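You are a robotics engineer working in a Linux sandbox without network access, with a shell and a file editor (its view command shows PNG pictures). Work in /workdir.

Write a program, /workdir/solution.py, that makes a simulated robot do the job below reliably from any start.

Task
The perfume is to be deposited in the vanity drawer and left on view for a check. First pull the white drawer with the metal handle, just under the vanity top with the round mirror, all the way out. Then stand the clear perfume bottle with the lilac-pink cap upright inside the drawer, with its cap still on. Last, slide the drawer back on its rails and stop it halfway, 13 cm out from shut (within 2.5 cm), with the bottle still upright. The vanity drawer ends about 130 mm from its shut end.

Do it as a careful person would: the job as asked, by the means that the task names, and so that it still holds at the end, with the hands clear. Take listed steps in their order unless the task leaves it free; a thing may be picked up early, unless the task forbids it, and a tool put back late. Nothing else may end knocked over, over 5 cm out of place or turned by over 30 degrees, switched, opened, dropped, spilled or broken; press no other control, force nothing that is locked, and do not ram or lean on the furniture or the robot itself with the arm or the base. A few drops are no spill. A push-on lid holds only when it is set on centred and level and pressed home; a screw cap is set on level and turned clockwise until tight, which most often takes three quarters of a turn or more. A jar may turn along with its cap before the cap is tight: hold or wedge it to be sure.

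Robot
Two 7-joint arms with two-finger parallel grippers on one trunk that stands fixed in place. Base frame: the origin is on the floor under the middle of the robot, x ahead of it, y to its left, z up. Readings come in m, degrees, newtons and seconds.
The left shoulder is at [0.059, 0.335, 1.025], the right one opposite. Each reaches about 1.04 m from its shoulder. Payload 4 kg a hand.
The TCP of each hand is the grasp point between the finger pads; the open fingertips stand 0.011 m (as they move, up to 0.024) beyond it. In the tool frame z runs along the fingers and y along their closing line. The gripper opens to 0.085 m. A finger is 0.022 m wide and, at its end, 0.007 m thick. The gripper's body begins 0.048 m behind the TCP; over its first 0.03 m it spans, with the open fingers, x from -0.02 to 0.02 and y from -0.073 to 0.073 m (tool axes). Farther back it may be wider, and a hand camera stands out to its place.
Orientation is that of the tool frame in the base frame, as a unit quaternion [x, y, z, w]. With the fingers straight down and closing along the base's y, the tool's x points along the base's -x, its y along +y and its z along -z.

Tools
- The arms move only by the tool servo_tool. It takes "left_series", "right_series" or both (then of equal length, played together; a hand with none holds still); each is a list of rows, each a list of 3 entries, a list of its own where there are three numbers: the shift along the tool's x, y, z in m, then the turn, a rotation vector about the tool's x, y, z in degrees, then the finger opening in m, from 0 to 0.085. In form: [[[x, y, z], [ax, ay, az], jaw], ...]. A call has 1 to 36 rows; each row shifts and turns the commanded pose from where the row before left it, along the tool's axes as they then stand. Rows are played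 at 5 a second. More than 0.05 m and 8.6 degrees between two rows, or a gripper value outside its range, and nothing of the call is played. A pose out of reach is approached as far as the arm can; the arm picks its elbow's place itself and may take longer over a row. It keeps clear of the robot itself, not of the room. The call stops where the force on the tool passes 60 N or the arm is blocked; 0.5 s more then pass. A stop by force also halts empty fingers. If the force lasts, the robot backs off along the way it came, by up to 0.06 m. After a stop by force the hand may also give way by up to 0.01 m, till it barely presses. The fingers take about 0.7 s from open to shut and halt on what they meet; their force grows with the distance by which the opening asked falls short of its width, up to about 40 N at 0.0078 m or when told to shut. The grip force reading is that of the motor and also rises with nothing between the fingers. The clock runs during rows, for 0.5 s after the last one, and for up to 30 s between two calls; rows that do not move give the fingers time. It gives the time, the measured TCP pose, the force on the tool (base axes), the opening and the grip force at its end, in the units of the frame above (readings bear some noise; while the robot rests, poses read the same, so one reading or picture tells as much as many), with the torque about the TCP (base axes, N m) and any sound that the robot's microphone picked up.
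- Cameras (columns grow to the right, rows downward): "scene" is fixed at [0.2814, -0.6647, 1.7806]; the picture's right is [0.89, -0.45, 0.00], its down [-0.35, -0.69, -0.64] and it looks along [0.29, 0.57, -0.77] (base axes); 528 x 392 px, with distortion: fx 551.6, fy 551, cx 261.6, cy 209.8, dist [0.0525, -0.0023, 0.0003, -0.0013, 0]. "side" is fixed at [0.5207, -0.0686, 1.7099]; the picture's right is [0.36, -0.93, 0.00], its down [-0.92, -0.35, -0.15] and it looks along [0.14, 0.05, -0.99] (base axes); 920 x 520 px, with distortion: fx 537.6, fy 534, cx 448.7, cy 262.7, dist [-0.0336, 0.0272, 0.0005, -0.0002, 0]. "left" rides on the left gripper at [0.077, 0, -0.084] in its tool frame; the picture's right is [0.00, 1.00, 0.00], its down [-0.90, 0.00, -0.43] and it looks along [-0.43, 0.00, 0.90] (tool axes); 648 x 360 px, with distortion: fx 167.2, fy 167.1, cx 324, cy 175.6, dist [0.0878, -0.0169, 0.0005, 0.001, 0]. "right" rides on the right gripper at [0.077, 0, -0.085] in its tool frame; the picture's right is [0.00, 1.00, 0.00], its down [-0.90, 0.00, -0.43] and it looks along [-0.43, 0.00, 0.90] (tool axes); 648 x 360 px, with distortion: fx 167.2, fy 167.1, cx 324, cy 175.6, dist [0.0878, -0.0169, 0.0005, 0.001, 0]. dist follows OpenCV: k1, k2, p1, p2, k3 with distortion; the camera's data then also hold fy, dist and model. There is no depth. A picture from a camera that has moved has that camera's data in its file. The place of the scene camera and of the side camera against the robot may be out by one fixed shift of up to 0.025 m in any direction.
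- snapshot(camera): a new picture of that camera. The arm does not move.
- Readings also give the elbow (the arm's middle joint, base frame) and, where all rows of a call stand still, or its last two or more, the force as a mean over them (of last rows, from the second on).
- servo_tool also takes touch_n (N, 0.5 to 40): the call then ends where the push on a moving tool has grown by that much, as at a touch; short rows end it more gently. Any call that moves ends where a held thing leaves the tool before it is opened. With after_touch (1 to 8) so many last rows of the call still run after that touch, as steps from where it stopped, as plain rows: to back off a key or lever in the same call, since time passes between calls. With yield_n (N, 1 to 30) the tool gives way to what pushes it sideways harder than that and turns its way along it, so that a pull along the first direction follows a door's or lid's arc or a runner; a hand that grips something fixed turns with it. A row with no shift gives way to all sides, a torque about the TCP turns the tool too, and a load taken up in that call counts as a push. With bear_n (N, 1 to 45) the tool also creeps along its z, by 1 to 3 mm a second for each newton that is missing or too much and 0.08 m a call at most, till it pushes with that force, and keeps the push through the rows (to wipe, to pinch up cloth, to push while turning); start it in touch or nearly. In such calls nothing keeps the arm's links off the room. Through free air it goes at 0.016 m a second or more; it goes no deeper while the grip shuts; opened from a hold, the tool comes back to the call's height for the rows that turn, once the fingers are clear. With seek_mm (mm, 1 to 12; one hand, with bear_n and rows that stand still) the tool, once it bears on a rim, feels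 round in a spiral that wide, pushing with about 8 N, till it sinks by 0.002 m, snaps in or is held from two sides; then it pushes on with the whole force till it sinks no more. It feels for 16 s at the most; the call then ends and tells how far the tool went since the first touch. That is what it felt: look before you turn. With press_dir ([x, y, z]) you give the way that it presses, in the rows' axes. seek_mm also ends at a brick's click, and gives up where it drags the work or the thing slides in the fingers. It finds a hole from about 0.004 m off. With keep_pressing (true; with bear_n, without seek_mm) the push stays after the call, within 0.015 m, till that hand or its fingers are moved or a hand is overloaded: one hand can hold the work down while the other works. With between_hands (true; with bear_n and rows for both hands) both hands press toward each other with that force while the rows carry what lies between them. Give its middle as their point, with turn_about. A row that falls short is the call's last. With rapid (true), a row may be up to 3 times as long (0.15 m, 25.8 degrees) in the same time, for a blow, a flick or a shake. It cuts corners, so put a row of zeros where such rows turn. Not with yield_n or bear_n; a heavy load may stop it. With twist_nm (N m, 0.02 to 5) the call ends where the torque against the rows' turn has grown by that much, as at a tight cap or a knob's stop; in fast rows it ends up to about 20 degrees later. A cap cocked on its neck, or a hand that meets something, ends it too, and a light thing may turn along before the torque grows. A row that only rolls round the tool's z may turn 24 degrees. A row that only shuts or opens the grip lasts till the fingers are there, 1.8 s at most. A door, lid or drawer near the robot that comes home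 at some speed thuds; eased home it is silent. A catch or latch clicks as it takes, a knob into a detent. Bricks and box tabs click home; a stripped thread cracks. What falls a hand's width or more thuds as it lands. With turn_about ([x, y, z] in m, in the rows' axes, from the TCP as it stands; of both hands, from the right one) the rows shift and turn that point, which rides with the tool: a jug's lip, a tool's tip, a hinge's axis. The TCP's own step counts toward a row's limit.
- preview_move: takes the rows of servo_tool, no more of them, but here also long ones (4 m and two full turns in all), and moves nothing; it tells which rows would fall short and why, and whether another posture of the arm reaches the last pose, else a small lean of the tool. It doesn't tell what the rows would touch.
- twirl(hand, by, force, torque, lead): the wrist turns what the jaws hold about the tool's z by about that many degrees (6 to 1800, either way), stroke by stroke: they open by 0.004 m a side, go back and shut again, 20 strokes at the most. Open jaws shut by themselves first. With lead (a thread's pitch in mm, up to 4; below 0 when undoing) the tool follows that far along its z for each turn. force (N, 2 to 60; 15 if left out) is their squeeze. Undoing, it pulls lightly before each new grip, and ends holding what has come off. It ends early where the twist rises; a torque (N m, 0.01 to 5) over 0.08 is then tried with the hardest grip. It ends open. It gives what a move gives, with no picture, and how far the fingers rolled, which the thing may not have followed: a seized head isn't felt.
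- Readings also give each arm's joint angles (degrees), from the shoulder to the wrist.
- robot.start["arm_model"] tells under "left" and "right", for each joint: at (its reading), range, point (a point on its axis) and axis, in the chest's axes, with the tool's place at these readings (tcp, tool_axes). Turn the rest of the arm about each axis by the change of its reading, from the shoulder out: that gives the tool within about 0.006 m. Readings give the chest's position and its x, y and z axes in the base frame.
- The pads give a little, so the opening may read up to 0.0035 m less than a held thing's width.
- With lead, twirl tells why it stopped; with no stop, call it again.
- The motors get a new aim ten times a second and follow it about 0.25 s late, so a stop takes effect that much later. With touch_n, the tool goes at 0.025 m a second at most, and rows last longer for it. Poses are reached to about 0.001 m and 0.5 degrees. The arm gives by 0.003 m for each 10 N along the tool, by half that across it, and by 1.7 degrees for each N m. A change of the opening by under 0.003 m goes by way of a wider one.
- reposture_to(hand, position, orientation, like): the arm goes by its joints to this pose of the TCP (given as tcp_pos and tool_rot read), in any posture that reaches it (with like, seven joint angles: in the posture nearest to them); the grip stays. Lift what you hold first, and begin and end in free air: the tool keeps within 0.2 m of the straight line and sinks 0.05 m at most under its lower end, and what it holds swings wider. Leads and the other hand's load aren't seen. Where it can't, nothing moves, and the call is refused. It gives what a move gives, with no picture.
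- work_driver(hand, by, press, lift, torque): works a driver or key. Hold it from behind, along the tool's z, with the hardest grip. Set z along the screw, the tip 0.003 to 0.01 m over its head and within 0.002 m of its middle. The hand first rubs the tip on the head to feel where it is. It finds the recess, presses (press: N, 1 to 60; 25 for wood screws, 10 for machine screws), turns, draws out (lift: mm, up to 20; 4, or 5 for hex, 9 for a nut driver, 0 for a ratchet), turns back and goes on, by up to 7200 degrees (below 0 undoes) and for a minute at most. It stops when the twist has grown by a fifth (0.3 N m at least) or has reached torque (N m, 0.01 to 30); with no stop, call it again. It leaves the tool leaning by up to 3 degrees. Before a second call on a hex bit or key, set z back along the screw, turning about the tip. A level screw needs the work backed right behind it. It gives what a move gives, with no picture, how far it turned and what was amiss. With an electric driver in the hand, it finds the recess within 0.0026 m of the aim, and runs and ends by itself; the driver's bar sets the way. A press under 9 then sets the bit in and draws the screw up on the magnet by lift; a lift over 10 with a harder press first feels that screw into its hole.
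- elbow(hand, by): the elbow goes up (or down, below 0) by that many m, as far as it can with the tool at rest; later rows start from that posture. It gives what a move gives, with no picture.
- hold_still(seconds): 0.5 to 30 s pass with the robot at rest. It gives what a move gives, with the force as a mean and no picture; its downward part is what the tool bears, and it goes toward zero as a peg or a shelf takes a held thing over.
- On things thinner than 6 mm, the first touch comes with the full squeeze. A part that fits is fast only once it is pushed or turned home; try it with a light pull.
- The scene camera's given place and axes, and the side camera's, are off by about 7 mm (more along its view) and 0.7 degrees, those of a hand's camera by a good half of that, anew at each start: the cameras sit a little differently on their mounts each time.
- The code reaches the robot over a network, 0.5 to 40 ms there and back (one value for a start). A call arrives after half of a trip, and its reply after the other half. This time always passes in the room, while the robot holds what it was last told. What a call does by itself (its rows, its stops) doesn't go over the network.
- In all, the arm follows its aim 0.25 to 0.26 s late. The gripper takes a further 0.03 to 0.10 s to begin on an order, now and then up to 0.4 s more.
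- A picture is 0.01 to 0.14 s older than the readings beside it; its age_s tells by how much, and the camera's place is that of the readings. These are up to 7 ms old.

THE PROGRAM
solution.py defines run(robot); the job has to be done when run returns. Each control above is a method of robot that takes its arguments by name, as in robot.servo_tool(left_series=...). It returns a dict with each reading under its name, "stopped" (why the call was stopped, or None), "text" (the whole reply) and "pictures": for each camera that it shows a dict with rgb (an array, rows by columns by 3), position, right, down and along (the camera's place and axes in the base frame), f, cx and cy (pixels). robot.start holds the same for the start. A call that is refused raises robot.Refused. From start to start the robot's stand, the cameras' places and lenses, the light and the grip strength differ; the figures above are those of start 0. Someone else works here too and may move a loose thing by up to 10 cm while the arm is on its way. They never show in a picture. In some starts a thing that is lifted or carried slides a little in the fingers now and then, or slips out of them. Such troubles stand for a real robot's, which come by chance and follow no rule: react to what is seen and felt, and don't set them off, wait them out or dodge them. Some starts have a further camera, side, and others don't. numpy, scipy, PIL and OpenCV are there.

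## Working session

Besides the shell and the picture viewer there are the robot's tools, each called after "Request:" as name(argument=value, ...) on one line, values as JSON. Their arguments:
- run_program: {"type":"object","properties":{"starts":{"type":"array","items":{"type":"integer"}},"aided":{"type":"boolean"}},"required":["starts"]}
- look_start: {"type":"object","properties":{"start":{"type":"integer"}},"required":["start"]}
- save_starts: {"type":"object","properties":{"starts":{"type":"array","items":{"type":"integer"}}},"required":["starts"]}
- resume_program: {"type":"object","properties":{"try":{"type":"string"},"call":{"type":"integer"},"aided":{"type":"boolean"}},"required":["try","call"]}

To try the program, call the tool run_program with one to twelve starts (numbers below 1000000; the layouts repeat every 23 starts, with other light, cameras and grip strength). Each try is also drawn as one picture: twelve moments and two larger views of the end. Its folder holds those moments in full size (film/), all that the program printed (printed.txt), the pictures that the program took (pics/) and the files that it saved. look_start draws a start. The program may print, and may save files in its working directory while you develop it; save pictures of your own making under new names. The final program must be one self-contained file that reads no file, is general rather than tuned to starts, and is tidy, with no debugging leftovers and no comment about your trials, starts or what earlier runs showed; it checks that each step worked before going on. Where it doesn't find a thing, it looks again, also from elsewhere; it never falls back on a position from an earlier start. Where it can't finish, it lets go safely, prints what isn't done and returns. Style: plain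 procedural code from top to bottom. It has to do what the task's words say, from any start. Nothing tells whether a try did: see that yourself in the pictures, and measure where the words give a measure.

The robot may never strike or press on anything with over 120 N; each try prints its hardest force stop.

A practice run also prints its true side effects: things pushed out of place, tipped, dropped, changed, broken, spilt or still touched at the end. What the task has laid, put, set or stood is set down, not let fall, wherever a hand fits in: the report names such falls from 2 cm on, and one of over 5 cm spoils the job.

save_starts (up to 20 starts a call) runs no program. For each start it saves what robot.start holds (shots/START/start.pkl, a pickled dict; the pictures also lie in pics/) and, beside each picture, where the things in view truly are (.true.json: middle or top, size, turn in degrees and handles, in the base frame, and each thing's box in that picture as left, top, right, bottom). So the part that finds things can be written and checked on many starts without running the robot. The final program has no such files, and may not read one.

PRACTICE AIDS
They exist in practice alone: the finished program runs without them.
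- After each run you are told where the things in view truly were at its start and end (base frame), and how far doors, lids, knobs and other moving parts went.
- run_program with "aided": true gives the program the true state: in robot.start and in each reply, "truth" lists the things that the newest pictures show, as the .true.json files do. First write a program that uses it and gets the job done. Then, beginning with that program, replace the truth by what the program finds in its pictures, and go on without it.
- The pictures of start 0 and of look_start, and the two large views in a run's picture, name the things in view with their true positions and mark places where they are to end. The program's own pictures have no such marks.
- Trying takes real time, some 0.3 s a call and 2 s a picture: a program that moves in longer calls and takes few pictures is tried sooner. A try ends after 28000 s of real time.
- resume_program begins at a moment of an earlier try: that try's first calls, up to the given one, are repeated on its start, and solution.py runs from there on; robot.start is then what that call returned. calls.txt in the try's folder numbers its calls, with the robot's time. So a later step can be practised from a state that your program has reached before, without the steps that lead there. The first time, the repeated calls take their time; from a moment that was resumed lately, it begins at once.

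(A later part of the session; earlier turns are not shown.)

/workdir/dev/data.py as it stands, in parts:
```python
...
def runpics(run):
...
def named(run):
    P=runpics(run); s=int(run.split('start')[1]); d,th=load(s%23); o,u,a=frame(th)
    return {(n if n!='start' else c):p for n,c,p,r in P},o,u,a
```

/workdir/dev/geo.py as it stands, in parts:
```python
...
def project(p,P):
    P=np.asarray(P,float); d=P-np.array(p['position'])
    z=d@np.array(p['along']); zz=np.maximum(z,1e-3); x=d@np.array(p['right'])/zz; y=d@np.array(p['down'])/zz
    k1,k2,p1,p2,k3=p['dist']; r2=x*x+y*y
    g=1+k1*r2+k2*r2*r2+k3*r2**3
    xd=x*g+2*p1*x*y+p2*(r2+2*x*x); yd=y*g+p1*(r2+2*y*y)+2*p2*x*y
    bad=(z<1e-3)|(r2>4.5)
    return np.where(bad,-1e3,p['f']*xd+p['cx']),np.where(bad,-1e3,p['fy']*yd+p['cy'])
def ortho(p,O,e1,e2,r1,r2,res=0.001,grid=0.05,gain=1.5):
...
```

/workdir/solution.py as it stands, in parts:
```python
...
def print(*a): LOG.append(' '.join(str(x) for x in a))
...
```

```bash
cd /workdir && for f in dev/base.py dev/cal.py dev/data.py dev/geo.py dev/pm.py dev/clr.py dev/kin.py; do echo "#### $f"; cat $f; done; nproc; free -g
```

```text
#### dev/base.py
import numpy as np, cv2, pickle
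from scipy.spatial.transform import Rotation as Rot
np.set_printoptions(precision=4,suppress=True,linewidth=150)
Z=np.array([0,0,1.])
S={}
def ori(z,x):
    z=z/np.linalg.norm(z); x=x-z*(x@z); x/=np.linalg.norm(x)
    return np.c_[x,np.cross(z,x),z]
def pose(h): return np.array(S['r'][h+'_tcp_pos']),Rot.from_quat(S['r'][h+'_tool_rot']).as_matrix()
def rows_to(p,R,P,Rt,jaw,step=0.04,turn=7.5):
    rv=Rot.from_matrix(R.T@Rt).as_rotvec()
    n=max(1,int(np.ceil(max(np.linalg.norm(P-p)/step,np.degrees(np.linalg.norm(rv))/turn))))
    rows=[]; r=R.copy(); dr=Rot.from_rotvec(rv/n).as_matrix()
    for i in range(n):
        rows.append([(r.T@(P-p)/n).tolist(),np.degrees(rv/n).tolist(),float(jaw)]); r=r@dr
    return rows
def move(robot,h,P,Rt=None,jaw=None,step=0.04,**kw):
    p,R=pose(h)
    if Rt is None: Rt=R
    if jaw is None: jaw=S[h]
    S[h]=jaw
    rows=rows_to(p,R,np.array(P),Rt,jaw,step)
    r=robot.servo_tool(**{h+'_series':rows},**kw); S['r']=r
    p,R=pose(h)
    print(h,'t',r['t'],'err',p-P,round(np.degrees(Rot.from_matrix(R.T@Rt).magnitude()),1),'F',r[h+'_contact_force'],'T',r[h+'_wrist_torque'],'open',r[h+'_opening'],r[h+'_grasp_force'],'q',r[h+'_joint angles'],r['stopped'],list(r.get('pictures',{}).keys()))
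    return r
def grip(robot,h,jaw):
    S[h]=jaw
    r=robot.servo_tool(**{h+'_series':[[[0,0,0],[0,0,0],jaw]]*3}); S['r']=r
    print(h,'grip',r[h+'_opening'],r[h+'_grasp_force'],'F',r[h+'_contact_force'],'T',r[h+'_wrist_torque'])
    return r
PICS=[]
def snap(robot,cam,name=''):
    r=robot.snapshot(camera=cam); p=r['pictures'][cam]; PICS.append((name,cam,p,{k:v for k,v in S['r'].items() if k!='pictures'})); return p
#### dev/cal.py
from kin import *
from scipy.ndimage import map_coordinates, gaussian_filter
np.set_printoptions(precision=4,suppress=True,linewidth=150)
# model params
M0=np.array([0.011,0.0425,0.0065,0.011,0.0375, 0.0125,0.0145,-0.048,0.007,0.003])
def segs(M):
    w,y,t,zt,L,ex,ey,ez,ey1,dn=M
    S=[[(w,y+t,zt),(w,y,zt)],[(w,y,zt),(-w,y,zt)],[(-w,y,zt),(-w,y,zt-L)],[(w,y+t,zt-0.005),(w,y+t,zt)],
       [(ex,ey,ez),(ex,ey1,ez)],[(ex,ey1,ez),(ex,0,ez-dn)],[(ex,ey,ez-0.003),(ex,ey,ez)],[(-w,y,zt-L),(-w,y+0.004,zt-L)]]
    S=np.array(S); T=S[:,::-1]*[1,-1,1]
    return np.r_[S,T]
N=[4,7,12,2,8,5,3,2]*2
def pts(M):
    S=segs(M); P=[];D=[]
    for (a,b),n in zip(S,N):
        for t in np.linspace(0.25,0.75,n) if n<6 else np.linspace(0.12,0.88,n): P.append(a+(b-a)*t); D.append((b-a)/np.linalg.norm(b-a))
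    return np.array(P),np.array(D)
def toolcam(d,h):
    p=dict(d['pictures'][h]); R=Rot.from_quat(d[h+'_tool_rot']).as_matrix(); t=np.array(d[h+'_tcp_pos'])
    p['position']=R.T@(p['position']-t)
    for k in ('right','down','along'): p[k]=R.T@p[k]
    return p
def moved(p,e):
    B=np.c_[p['right'],p['down'],p['along']]; q=dict(p); q['position']=p['position']+B@e[:3]
    B=B@Rot.from_rotvec(e[3:]).as_matrix(); q['right'],q['down'],q['along']=B.T; return q
def proj(p,P): return np.stack(project(p,P),-1)
def normals(p,P,D):
    x=proj(p,P); t=proj(p,P+1e-4*D)-x; t/=np.linalg.norm(t,axis=1)[:,None]
    return x,np.c_[t[:,1],-t[:,0]]
def samp(g,x): return map_coordinates(g,[x[...,1],x[...,0]],order=1,mode='nearest')

SIG=np.array([0.004,0.004,0.008,0.007,0.007,0.007])
def grey(p): return gaussian_filter(p['rgb'].astype(float).mean(2),0.6)
def coarse(p,M):
    g=np.log(gaussian_filter(grey(p),1.0)+15); P,D=pts(M); best=[]
    B=np.c_[p['right'],p['down'],p['along']]
    E=np.stack(np.meshgrid(np.arange(-.012,.0121,.001),np.arange(-.012,.0121,.001),np.arange(-.024,.0241,.0015)),-1).reshape(-1,3)
    _,n=normals(p,P,D); x=proj(p,P[None]-(E@B.T)[:,None])
    sc=np.minimum(samp(g,x-2.5*n)-samp(g,x+2.5*n),0.7).mean(1)
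    return np.r_[E[sc.argmax()],0,0,0],sc.max()
def edges(p,e,M,rng=4):
    g=grey(p); P,D=pts(M); x,n=normals(moved(p,e),P,D); t=np.arange(-rng,rng+.01,0.1)
    X=x[:,None]+t[None,:,None]*n[:,None]; G=samp(g,X-0.75*n[:,None])-samp(g,X+0.75*n[:,None])
    k=G.argmax(1); m=G.max(1); W=np.maximum(G-0.6*m[:,None],0)*(abs(t[None]-t[k][:,None])<2); tt=(W*t).sum(1)/(W.sum(1)+1e-9)
    return x+tt[:,None]*n,n,(m>6)&(k>3)&(k<len(t)-4)
def resid(p,e,M,ob):
    x,n,ok=ob; return (((proj(moved(p,e),pts(M)[0])-x)*n).sum(1))*ok
def fit(p,M,e):
    for rng in (4,3,2.5):
        ob=edges(p,e,M,rng)
        e=least_squares(lambda e:np.r_[resid(p,e,M,ob)/0.3,e/SIG],e,loss='soft_l1',x_scale=SIG).x
    return e,ob
if __name__=='__main__':
    C=[toolcam(load(s)[0],h) for s in range(40) for h in ('left','right')]
    M=M0.copy(); E=[coarse(p,M)[0] for p in C]
    for it in range(4):
        R=[fit(p,M,e) for p,e in zip(C,E)]; E=[r[0] for r in R]
        # joint Gauss-Newton step through the Schur complement
        H=np.zeros((10,10)); b=np.zeros(10); rms=[]
        for p,(e,ob) in zip(C,R):
            r=resid(p,e,M,ob); rms.append(np.median(abs(r))); w=1/0.3/(1+(r/0.4)**2)**.5
            Je=np.array([(resid(p,e+1e-5*v,M,ob)-r)/1e-5 for v in np.eye(6)]).T*w[:,None]
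            Jm=np.array([(resid(p,e,M+1e-5*v,ob)-r)/1e-5 for v in np.eye(10)]).T*w[:,None]
            Je=np.r_[Je,np.diag(1/SIG)]; Jm=np.r_[Jm,np.zeros((6,10))]; rr=np.r_[r*w,e/SIG]
            Q=np.eye(len(rr))-Je@np.linalg.pinv(Je); H+=Jm.T@Q@Jm; b+=Jm.T@Q@rr
        pr=1/np.array([1e-3,2e-5,2e-3,2e-3,2e-3,1e-2,1e-2,1e-2,1e-2,1e-2])**2
        M=M-np.linalg.solve(H+np.diag(pr),b+pr*(M-M0))
        print(M,np.mean(rms),np.max(rms),'\n',np.mean(E,0),np.std(E,0))
    pickle.dump((M,E),open('cal.pkl','wb')); print(np.array(E)[[0,1,4,11,36,37]]*1000)
#### dev/data.py
from cal import *
import os
M=np.array([0.0096,0.0425,0.0083,0.0103,0.0378,0.0113,0.0153,-0.0489,0.0078,0.0021])
def runpics(run):
    f=f'/workdir/runs/{run}/calpics.pkl'
    if os.path.exists(f): return pickle.load(open(f,'rb'))
    P=pickle.load(open(f'/workdir/runs/{run}/pics.pkl','rb')); out=[]; E={}
    for h in ('left','right'):
        L=[(p,r) for n,c,p,r in P if c==h and r[h+'_opening']>0.084]
        p=toolcam(dict(L[0][1],pictures={h:L[0][0]}),h); p['rgb']=np.mean([q['rgb'] for q,r in L],0)
        E[h]=fit(p,M,coarse(p,M)[0])[0]; print(run,h,E[h]*1000)
    for n,c,p,r in P: out.append((n,c,moved(p,E[c]) if c in E else p,r))
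    pickle.dump(out,open(f,'wb')); return out
def named(run):
    P=runpics(run); s=int(run.split('start')[1]); d,th=load(s%23); o,u,a=frame(th)
    return {(n if n!='start' else c):p for n,c,p,r in P},o,u,a
#### dev/geo.py
import pickle,json,glob,numpy as np,cv2
def load(s):
    d=pickle.load(open(f'/workdir/shots/{s}/start.pkl','rb'))
    th={}
    for f in glob.glob(f'/workdir/shots/{s}/pics/*.true.json'):
        for t in json.load(open(f))['things']: th[t['name']]=t
    return d,th
def frame(th):
    dr=th['vanity drawer']; ax=np.array(dr['axis'],float); ax/=np.linalg.norm(ax)
    h=np.array(dr['handles'][0]); u=np.array([-ax[1],ax[0],0]); o=h.copy(); o[2]=0
    return o,u,ax
def project(p,P):
    P=np.asarray(P,float); d=P-np.array(p['position'])
    z=d@np.array(p['along']); zz=np.maximum(z,1e-3); x=d@np.array(p['right'])/zz; y=d@np.array(p['down'])/zz
    k1,k2,p1,p2,k3=p['dist']; r2=x*x+y*y
    g=1+k1*r2+k2*r2*r2+k3*r2**3
    xd=x*g+2*p1*x*y+p2*(r2+2*x*x); yd=y*g+p1*(r2+2*y*y)+2*p2*x*y
    bad=(z<1e-3)|(r2>4.5)
    return np.where(bad,-1e3,p['f']*xd+p['cx']),np.where(bad,-1e3,p['fy']*yd+p['cy'])
def ortho(p,O,e1,e2,r1,r2,res=0.001,grid=0.05,gain=1.5):
    a=np.arange(r1[0],r1[1],res); b=np.arange(r2[0],r2[1],res)
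    A,B=np.meshgrid(a,b); P=O+A[...,None]*e1+B[...,None]*e2
    x,y=project(p,P)
    im=cv2.remap(p['rgb'][:,:,::-1].copy(),x.astype('f4'),y.astype('f4'),cv2.INTER_CUBIC)
    im=np.clip(im*gain,0,255).astype('u1')
    if grid:
        for g in np.arange(np.ceil(r1[0]/grid)*grid,r1[1],grid):
            c=int(round((g-r1[0])/res))
            if c<im.shape[1]: im[::4,c]=(0,0,255); cv2.putText(im,'%d'%round(g*100),(c+1,10),0,0.35,(0,255,255))
        for g in np.arange(np.ceil(r2[0]/grid)*grid,r2[1],grid):
            c=int(round((g-r2[0])/res))
            if c<im.shape[0]: im[c,::4]=(0,0,255); cv2.putText(im,'%d'%round(g*100),(0,c-1),0,0.35,(0,255,255))
    return im
def ray(p,x,y):
    K=np.array([[p['f'],0,p['cx']],[0,p['fy'],p['cy']],[0,0,1]])
    n=cv2.undistortPointsIter(np.array([[[x,y]]],float),K,np.array(p['dist'],float),None,None,(3,50,1e-9))[0,0]
    d=n[0]*np.array(p['right'])+n[1]*np.array(p['down'])+np.array(p['along']); return np.array(p['position']),d/np.linalg.norm(d)
def tri(rays):
    A=sum(np.eye(3)-np.outer(d,d) for o,d in rays); b=sum((np.eye(3)-np.outer(d,d))@o for o,d in rays)
    X=np.linalg.solve(A,b); return X,[round(float(np.linalg.norm(np.cross(X-o,d))),4) for o,d in rays]
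#### dev/pm.py
import pickle,sys,numpy as np,cv2
P=pickle.load(open(sys.argv[1],'rb')); names=sys.argv[2:]
ims=[]
for i,(n,c,p,r) in enumerate(P):
    if names and n not in names and str(i) not in names: continue
    im=p['rgb'][:,:,::-1].astype(float); im=np.clip(im*220/np.percentile(im,98),0,255).astype('u1')
    im=cv2.resize(im,(648,360)) if im.shape[1]!=648 else im
    cv2.putText(im,f'{i} {n}',(5,20),0,0.7,(0,255,255),2); ims.append(im)
cols=3 if len(ims)>4 else 2
while len(ims)%cols: ims.append(ims[0]*0)
cv2.imwrite('/workdir/dev/m1.png',np.vstack([np.hstack(ims[i:i+cols]) for i in range(0,len(ims),cols)]))
#### dev/clr.py
from kin import *
def prism(a,b,n=6):
    a,b=np.array(a,float),np.array(b,float); P=[]
    for t in np.linspace(0,1,n):
        x0,x1,y,z=a+(b-a)*t
        P+=[(x,s*y,z) for x in np.linspace(x0,x1,3) for s in (-1,0,1)]
    return P
def handpts(w):
    h=w/2; tip=0.024-0.013*(w/0.085)**2; kn=0.0625+0.0105*w/0.085
    P=prism((-.011,.011,h+.008,tip),(-.011,.011,h+.014,tip-.04))+prism((-.014,.014,h+.03,tip-.042),(-.014,.014,kn,-.065+0.01*w/.085),8)
    P+=prism((-.02,.02,.035,-.048),(-.02,.02,.042,-.095))+prism((-.01,.01,kn,-.06),(-.01,.01,kn-.005,-.082),3)
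    P+=prism((-.054,-.03,.016,-.082),(-.054,-.03,.016,-.126))
    P+=prism((.06,.086,.014,-.082),(.06,.096,.014,-.103),3)+prism((.06,.096,.014,-.103),(.04,.075,.014,-.12),3)
    P+=prism((.03,.062,.047,-.13),(.03,.062,.047,-.165),3)+prism((.06,.076,.03,-.13),(.06,.076,.03,-.165),3)
    P+=[(.038*np.cos(t),.038*np.sin(t),z) for t in np.arange(0,6.28,.4) for z in np.arange(-.098,-.3,-.015)]
    return np.array(P)
BOX=np.array([[[.026,-1,.735],[1,.305,.755]],[[-1,-1,.735],[1,.002,.755]],[[-.133,-.1,.57],[-.121,.222,.685]],[[-.141,.222,.57],[.121,.235,.735]]])
def clear(P):
    d=np.maximum(BOX[:,0]-P[...,None,:],P[...,None,:]-BOX[:,1])
    return (np.linalg.norm(np.maximum(d,0),axis=-1)+np.minimum(d.max(-1),0)).min(-2)
def leanR(yaw,t):
    # frame (u,a,z) is left-handed; the hand is symmetric in y so this does not matter
    f=np.array([np.cos(np.radians(yaw)),np.sin(np.radians(yaw)),0]); t=np.radians(t); return ori(f*np.sin(t)-Z*np.cos(t),f)
if __name__=='__main__':
    np.set_printoptions(precision=4,suppress=True)
    print(clear(handpts(.05)@leanR(45,30).T+[-.045,.16,.626]),clear(handpts(.027)@leanR(45,30).T+[-.045,.16,.626]))
    for gh in (0.035,0.045):
      for t in (10,20,25,30,35,40):
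        for A in (0.14,0.165,):
          res=[]
          for yaw in list(range(0,91,15))+[135,180]:
            H=handpts(.042)@leanR(yaw,t).T; best=(-1,0)
            for U in np.arange(-.09,0.011,.0025):
                c=min(clear(H+[U,A,.581+gh+dz]).min() for dz in np.arange(0,.15,.015))
                best=max(best,(c,U))
            res.append('%d:%2.0f(%.0f)'%(yaw,best[0]*1e3,best[1]*1e3))
          print(gh,t,A,' '.join(res))
#### dev/kin.py
import numpy as np
from scipy.spatial.transform import Rotation as Rot
from scipy.optimize import least_squares
from geo import *
Z=np.array([0,0,1.])
def fk(m,q,chest=np.array([0,0,1.0248])):
    R=np.eye(3); t=np.zeros(3); pts=[]
    for p,ax,at,qq in zip(m['point'],m['axis'],m['at'],q):
        p=np.array(p); ax=np.array(ax); ax/=np.linalg.norm(ax)
        pts.append(R@p+t+chest)
        r=Rot.from_rotvec(ax*np.radians(qq-at)).as_matrix()
        t=R@(p-r@p)+t; R=R@r
    return R@np.array(m['tcp'])+t+chest, R@np.array(m['tool_axes']).T, np.array(pts)
def ik(m,P,R,q0,w=1e-4):
    rg=np.array(m['range'])
    def f(q):
        p,r,_=fk(m,q)
        return np.r_[p-P,0.3*Rot.from_matrix(r@R.T).as_rotvec(),w*(q-q0)*0.1]
    s=least_squares(f,np.clip(q0,rg[:,0]+1,rg[:,1]-1),bounds=(rg[:,0],rg[:,1]))
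    return s.x,np.linalg.norm(f(s.x)[:6])
def ori(z,x):
    z=z/np.linalg.norm(z); x=x-z*(x@z); x/=np.linalg.norm(x)
    return np.c_[x,np.cross(z,x),z]
def follow(m,q,P,R,n=15):
    from scipy.spatial.transform import Slerp
    p0,r0,_=fk(m,q); sl=Slerp([0,1],Rot.from_matrix([r0,R]))
    for t in np.linspace(0,1,n+1)[1:]:
        q,e=ik(m,p0+(P-p0)*t,sl(t).as_matrix(),q)
    return q,e
2
               total        used        free      shared  buff/cache   available
Mem:               3           0           3           0           0           3
Swap:              0           0           0
```

```bash
cd /workdir/dev && python pm.py ../runs/007_start0/pics.pkl s1 s2 s3 s4 h1 h2 h3 d1 d2
```

```text
(no output)
```

View /workdir/dev/m1.png

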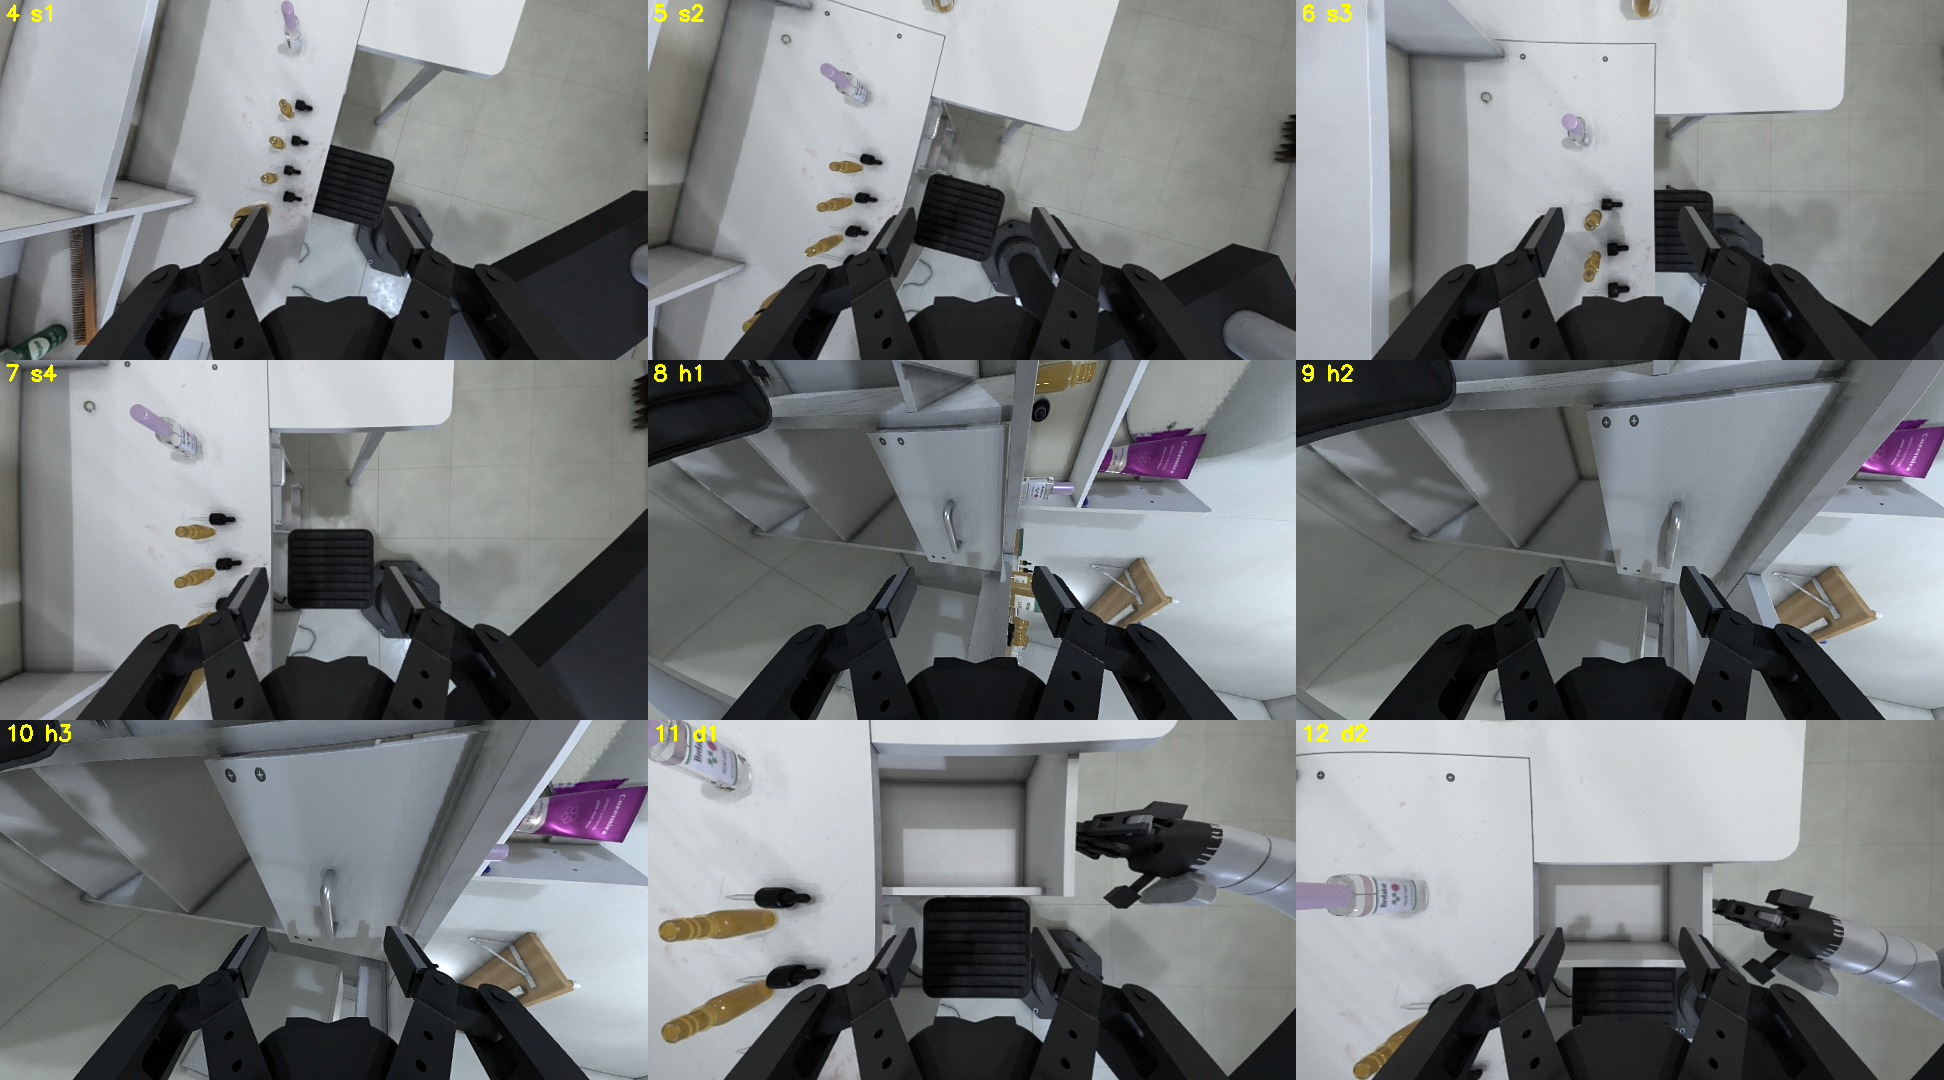

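```bash
cd /workdir/dev && python pm.py ../runs/007_start5/pics.pkl b1 b2 b3 g lift mid over low down up up2 end
```

```text
(no output)
```

View /workdir/dev/m1.png

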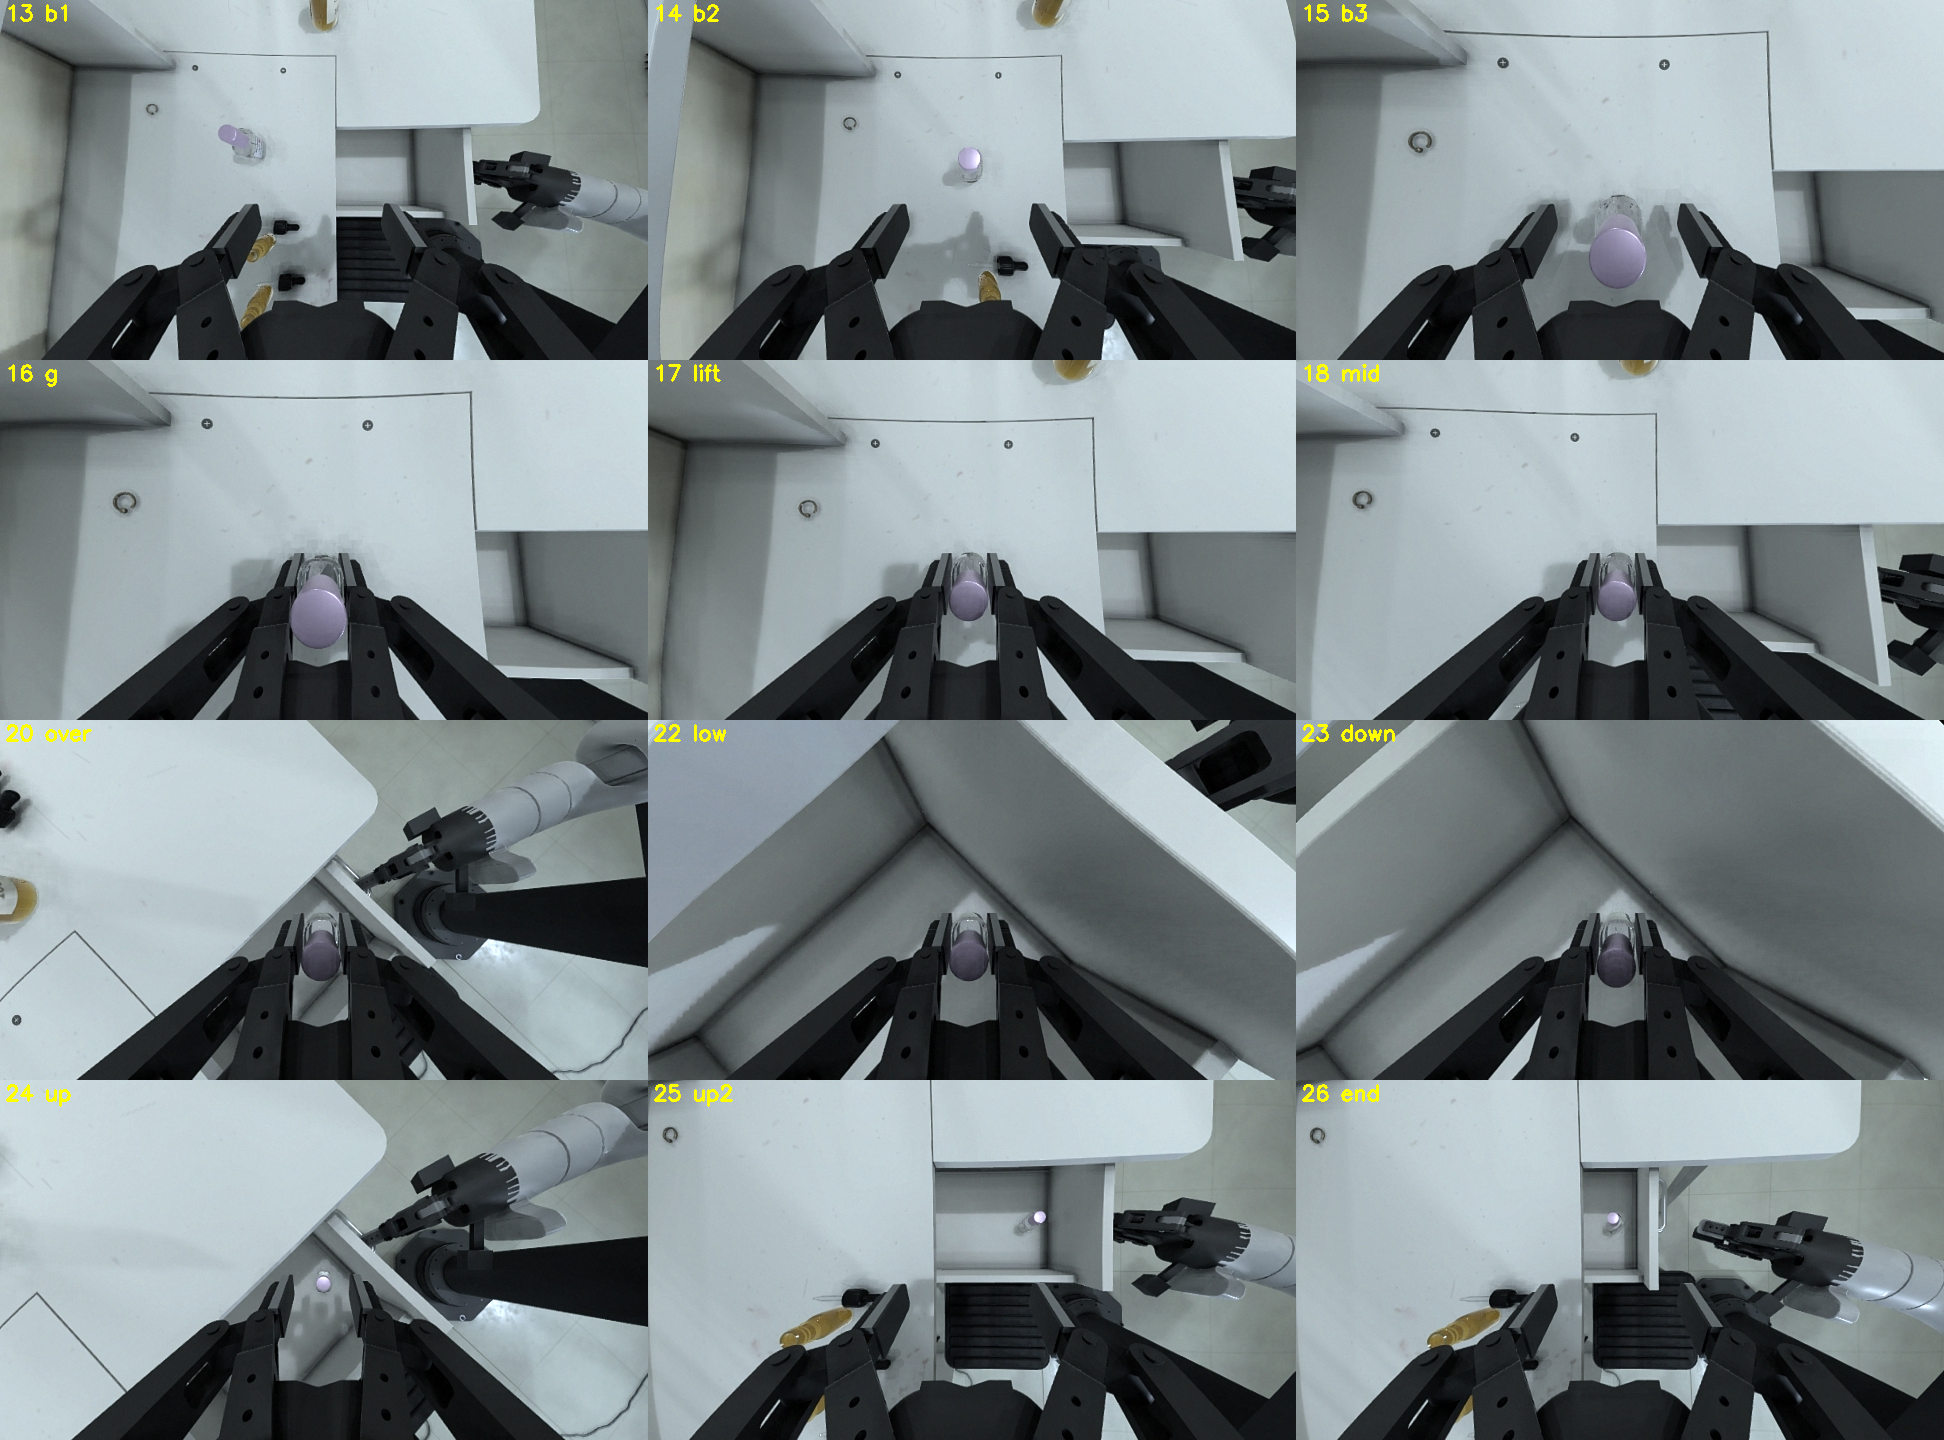

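```bash
cd /workdir/dev && cat > c1.py <<'E'
from data import *
import sys
RUNS=['006_start0','006_start1','006_start2','006_start24']+['007_start%d'%i for i in (0,3,4,5,6,7,8,9)]
def chroma(rgb):
    L=np.log(cv2.GaussianBlur(rgb.astype('f4'),(0,0),0.7)+4); c=L[...,::2]-L[...,1:2]
    br=L[...,1]>np.percentile(L[...,1],70)
    return c-np.median(c[br],0)
if __name__=='__main__':
  P=runpics(RUNS[4]); print([ (t['name'],{k:v for k,v in t.items() if k in('centre','size','yaw','tilt')}) for t in P[10][3]['truth'] or []][:4]); print([t for t in P[14][3]['truth'] if 'perf' in t['name'] or 'cap' in t['name']])
  for run in RUNS:
    out=[]
    for n,c,p,r in runpics(run):
        if n not in('s2','b2','g','over','down','up2'): continue
        t=[t for t in r.get('truth') or [] if 'cap' in t['name']]
        if not t: out.append(n+':-'); continue
        x,y=project(p,np.array(t[0]['centre'])+[0,0,0.012]); C=chroma(p['rgb']); x,y=int(x),int(y)
        m=np.median(C[y-2:y+3,x-2:x+3].reshape(-1,2),0); out.append('%s:%.2f,%.2f(%d)'%(n,*m,p['rgb'][y,x,1]))
    print(run,*out)
E
python c1.py | grep -v -E "left \[|right \["
```

```text
[('vanity drawer', {'centre': [0.896, 0.126, 0.626]}), ('perfume bottle', {'centre': [0.859, 0.096, 0.788], 'size': [0.038, 0.027, 0.066], 'yaw': -45.0, 'tilt': 0}), ('dropper teat', {'centre': [0.729, 0.137, 0.766]}), ('dropper teat', {'centre': [0.726, 0.14, 0.765]})]
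[{'name': 'perfume bottle', 'centre': [0.859, 0.096, 0.788], 'size': [0.038, 0.027, 0.066], 'yaw': -45.0, 'tilt': 0, 'foot_top_z': [0.755, 0.821]}, {'name': 'perfume cap', 'centre': [0.859, 0.096, 0.825], 'size': [0.021, 0.021, 0.031], 'yaw': -45.0, 'tilt': 0, 'foot_top_z': [0.81, 0.841]}, {'name': 'pen cap', 'centre': [1.056, 0.123, 0.925], 'size': [0.013, 0.015, 0.046], 'yaw': -41.0, 'tilt': 89, 'foot_top_z': [0.917, 0.933]}, {'name': 'lotion tube cap', 'centre': [1.053, 0.221, 0.927], 'size': [0.047, 0.047, 0.021], 'yaw': -72.0, 'tilt': 180, 'foot_top_z': [0.917, 0.938]}]
006_start0 s2:0.11,0.16(88) b2:0.11,0.14(123) g:0.11,0.15(79) over:0.11,0.13(40)
006_start1 s2:0.11,0.16(88) b2:0.11,0.14(136) g:0.11,0.15(81) over:0.11,0.14(52) down:0.10,0.16(57) up2:0.10,0.13(160)
006_start2 s2:0.11,0.16(102) b2:0.10,0.14(129) g:0.10,0.16(88) over:0.10,0.14(68) down:0.09,0.16(69) up2:0.09,0.14(166)
006_start24 s2:0.11,0.17(103) b2:0.09,0.15(135) g:0.09,0.16(101) over:0.10,0.15(66) down:0.09,0.16(64) up2:0.09,0.14(177)
007_start0 s2:0.11,0.16(88) b2:0.11,0.14(122) g:0.11,0.15(78) over:0.11,0.14(52) down:0.10,0.15(56) up2:0.10,0.12(143)
007_start3 s2:0.11,0.16(83) b2:0.10,0.15(132) g:0.10,0.16(95) over:0.10,0.14(63) down:0.09,0.16(49) up2:0.10,0.13(146)
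007_start4 s2:0.10,0.15(84) b2:0.11,0.14(107) g:0.12,0.16(72) over:0.10,0.14(59) down:0.10,0.16(56) up2:0.10,0.12(151)
007_start5 s2:0.11,0.16(83) b2:0.10,0.16(108) g:0.11,0.16(67) over:0.10,0.15(40) down:0.09,0.16(34) up2:0.10,0.14(144)
007_start6 s2:0.11,0.17(85) b2:0.10,0.13(130) g:0.11,0.15(96) over:0.10,0.14(67) down:0.10,0.15(54) up2:0.10,0.12(181)
007_start7 s2:0.11,0.16(82) b2:0.10,0.15(118) g:0.10,0.16(92) over:0.10,0.14(57) down:0.10,0.15(55) up2:0.09,0.13(165)
007_start8 s2:0.11,0.16(89) b2:0.11,0.14(130) g:0.11,0.15(89) over:0.10,0.14(75) down:0.09,0.16(65) up2:0.10,0.13(183)
007_start9 s2:0.11,0.16(92) b2:0.11,0.15(118) g:0.10,0.15(82) over:0.10,0.14(58) down:0.10,0.16(62) up2:0.10,0.13(173)
```

```bash
cd /workdir/dev && cat > c2.py <<'E'
from c1 import *
run=sys.argv[1]; names=sys.argv[2:]
D={n:(p,r) for n,c,p,r in runpics(run)}
rows=[]
for n in names:
    p,r=D[n]; C=chroma(p['rgb']); l=np.minimum(C[...,0]/0.10,C[...,1]/0.15)
    t=[t for t in r.get('truth') or [] if t['name']=='perfume cap']
    x,y=project(p,np.array(t[0]['centre'])) if t else (324,230); x=int(np.clip(x,50,598)); y=int(np.clip(y,50,310))
    im=p['rgb'][y-50:y+50,x-50:x+50,::-1].astype(float); im=np.clip(im*230/np.percentile(im,99),0,255).astype('u1')
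    m=np.clip(l[y-50:y+50,x-50:x+50]*160+40,0,255).astype('u1'); m3=np.dstack([m]*3); m3[...,2][l[y-50:y+50,x-50:x+50]>0.5]=255
    rows.append(cv2.resize(np.vstack([im,m3]),None,fx=3,fy=3,interpolation=cv2.INTER_NEAREST))
cv2.imwrite('m1.png',np.hstack(rows))
E
python c2.py 007_start5 s2 b1 b2 g down up2
```

```text
(no output)
```

View /workdir/dev/m1.png

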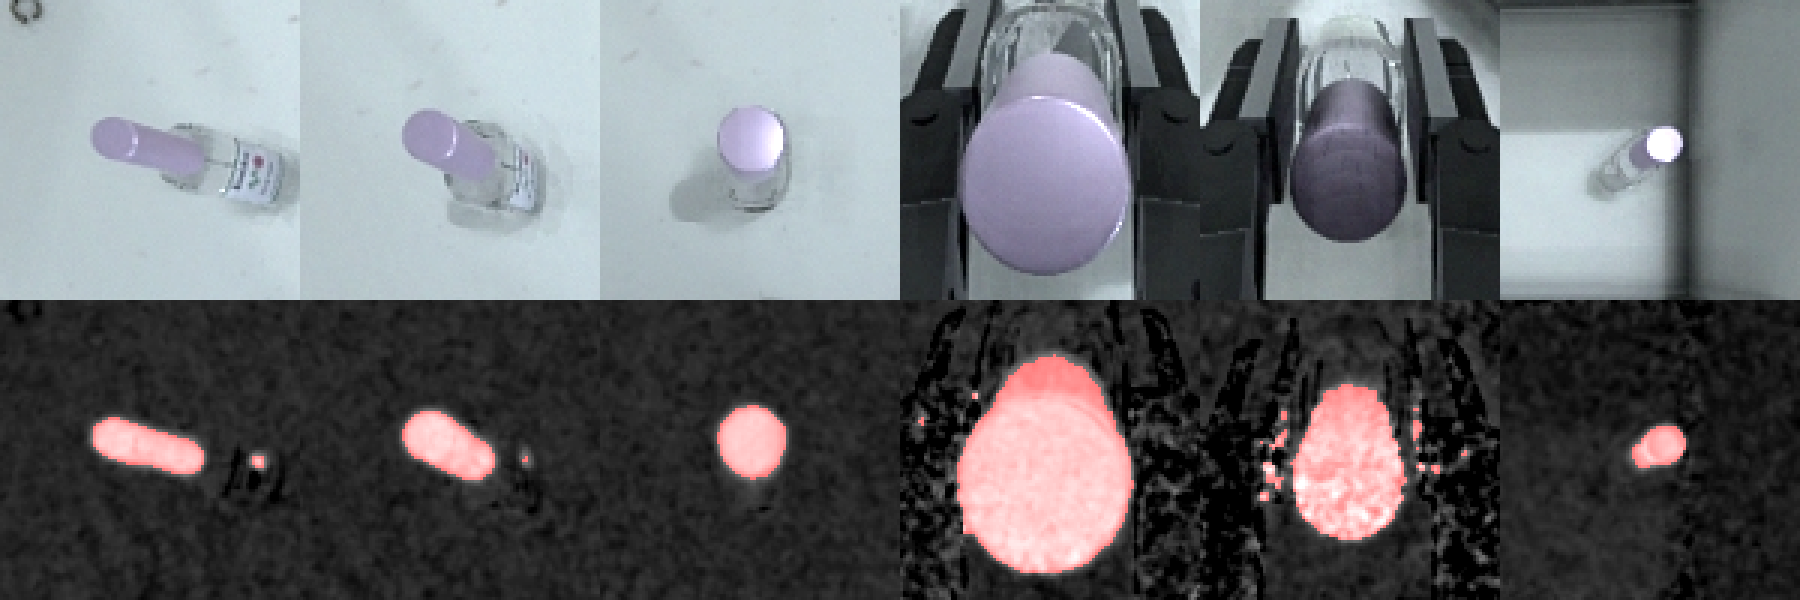

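```bash
cd /workdir/dev && cat > c3.py <<'E'
from c1 import *
rows=[]
for n in ('h1','h2','h3'):
  row=[]
  for run in RUNS[1:4]+RUNS[5:9]:
    D,o,u,a=named(run)
    im=ortho(D[n],o+0.655*Z,u,-Z,(-0.14,0.12),(-0.1,0.1),0.001,grid=0,gain=1).astype(float); im=np.clip(im*170/np.median(im),0,255).astype('u1'); im[100,::10]=(0,0,255)
    row.append(im)
  rows.append(np.hstack(row))
cv2.imwrite('m1.png',np.vstack(rows))
E
python c3.py
```

```text
(no output)
```

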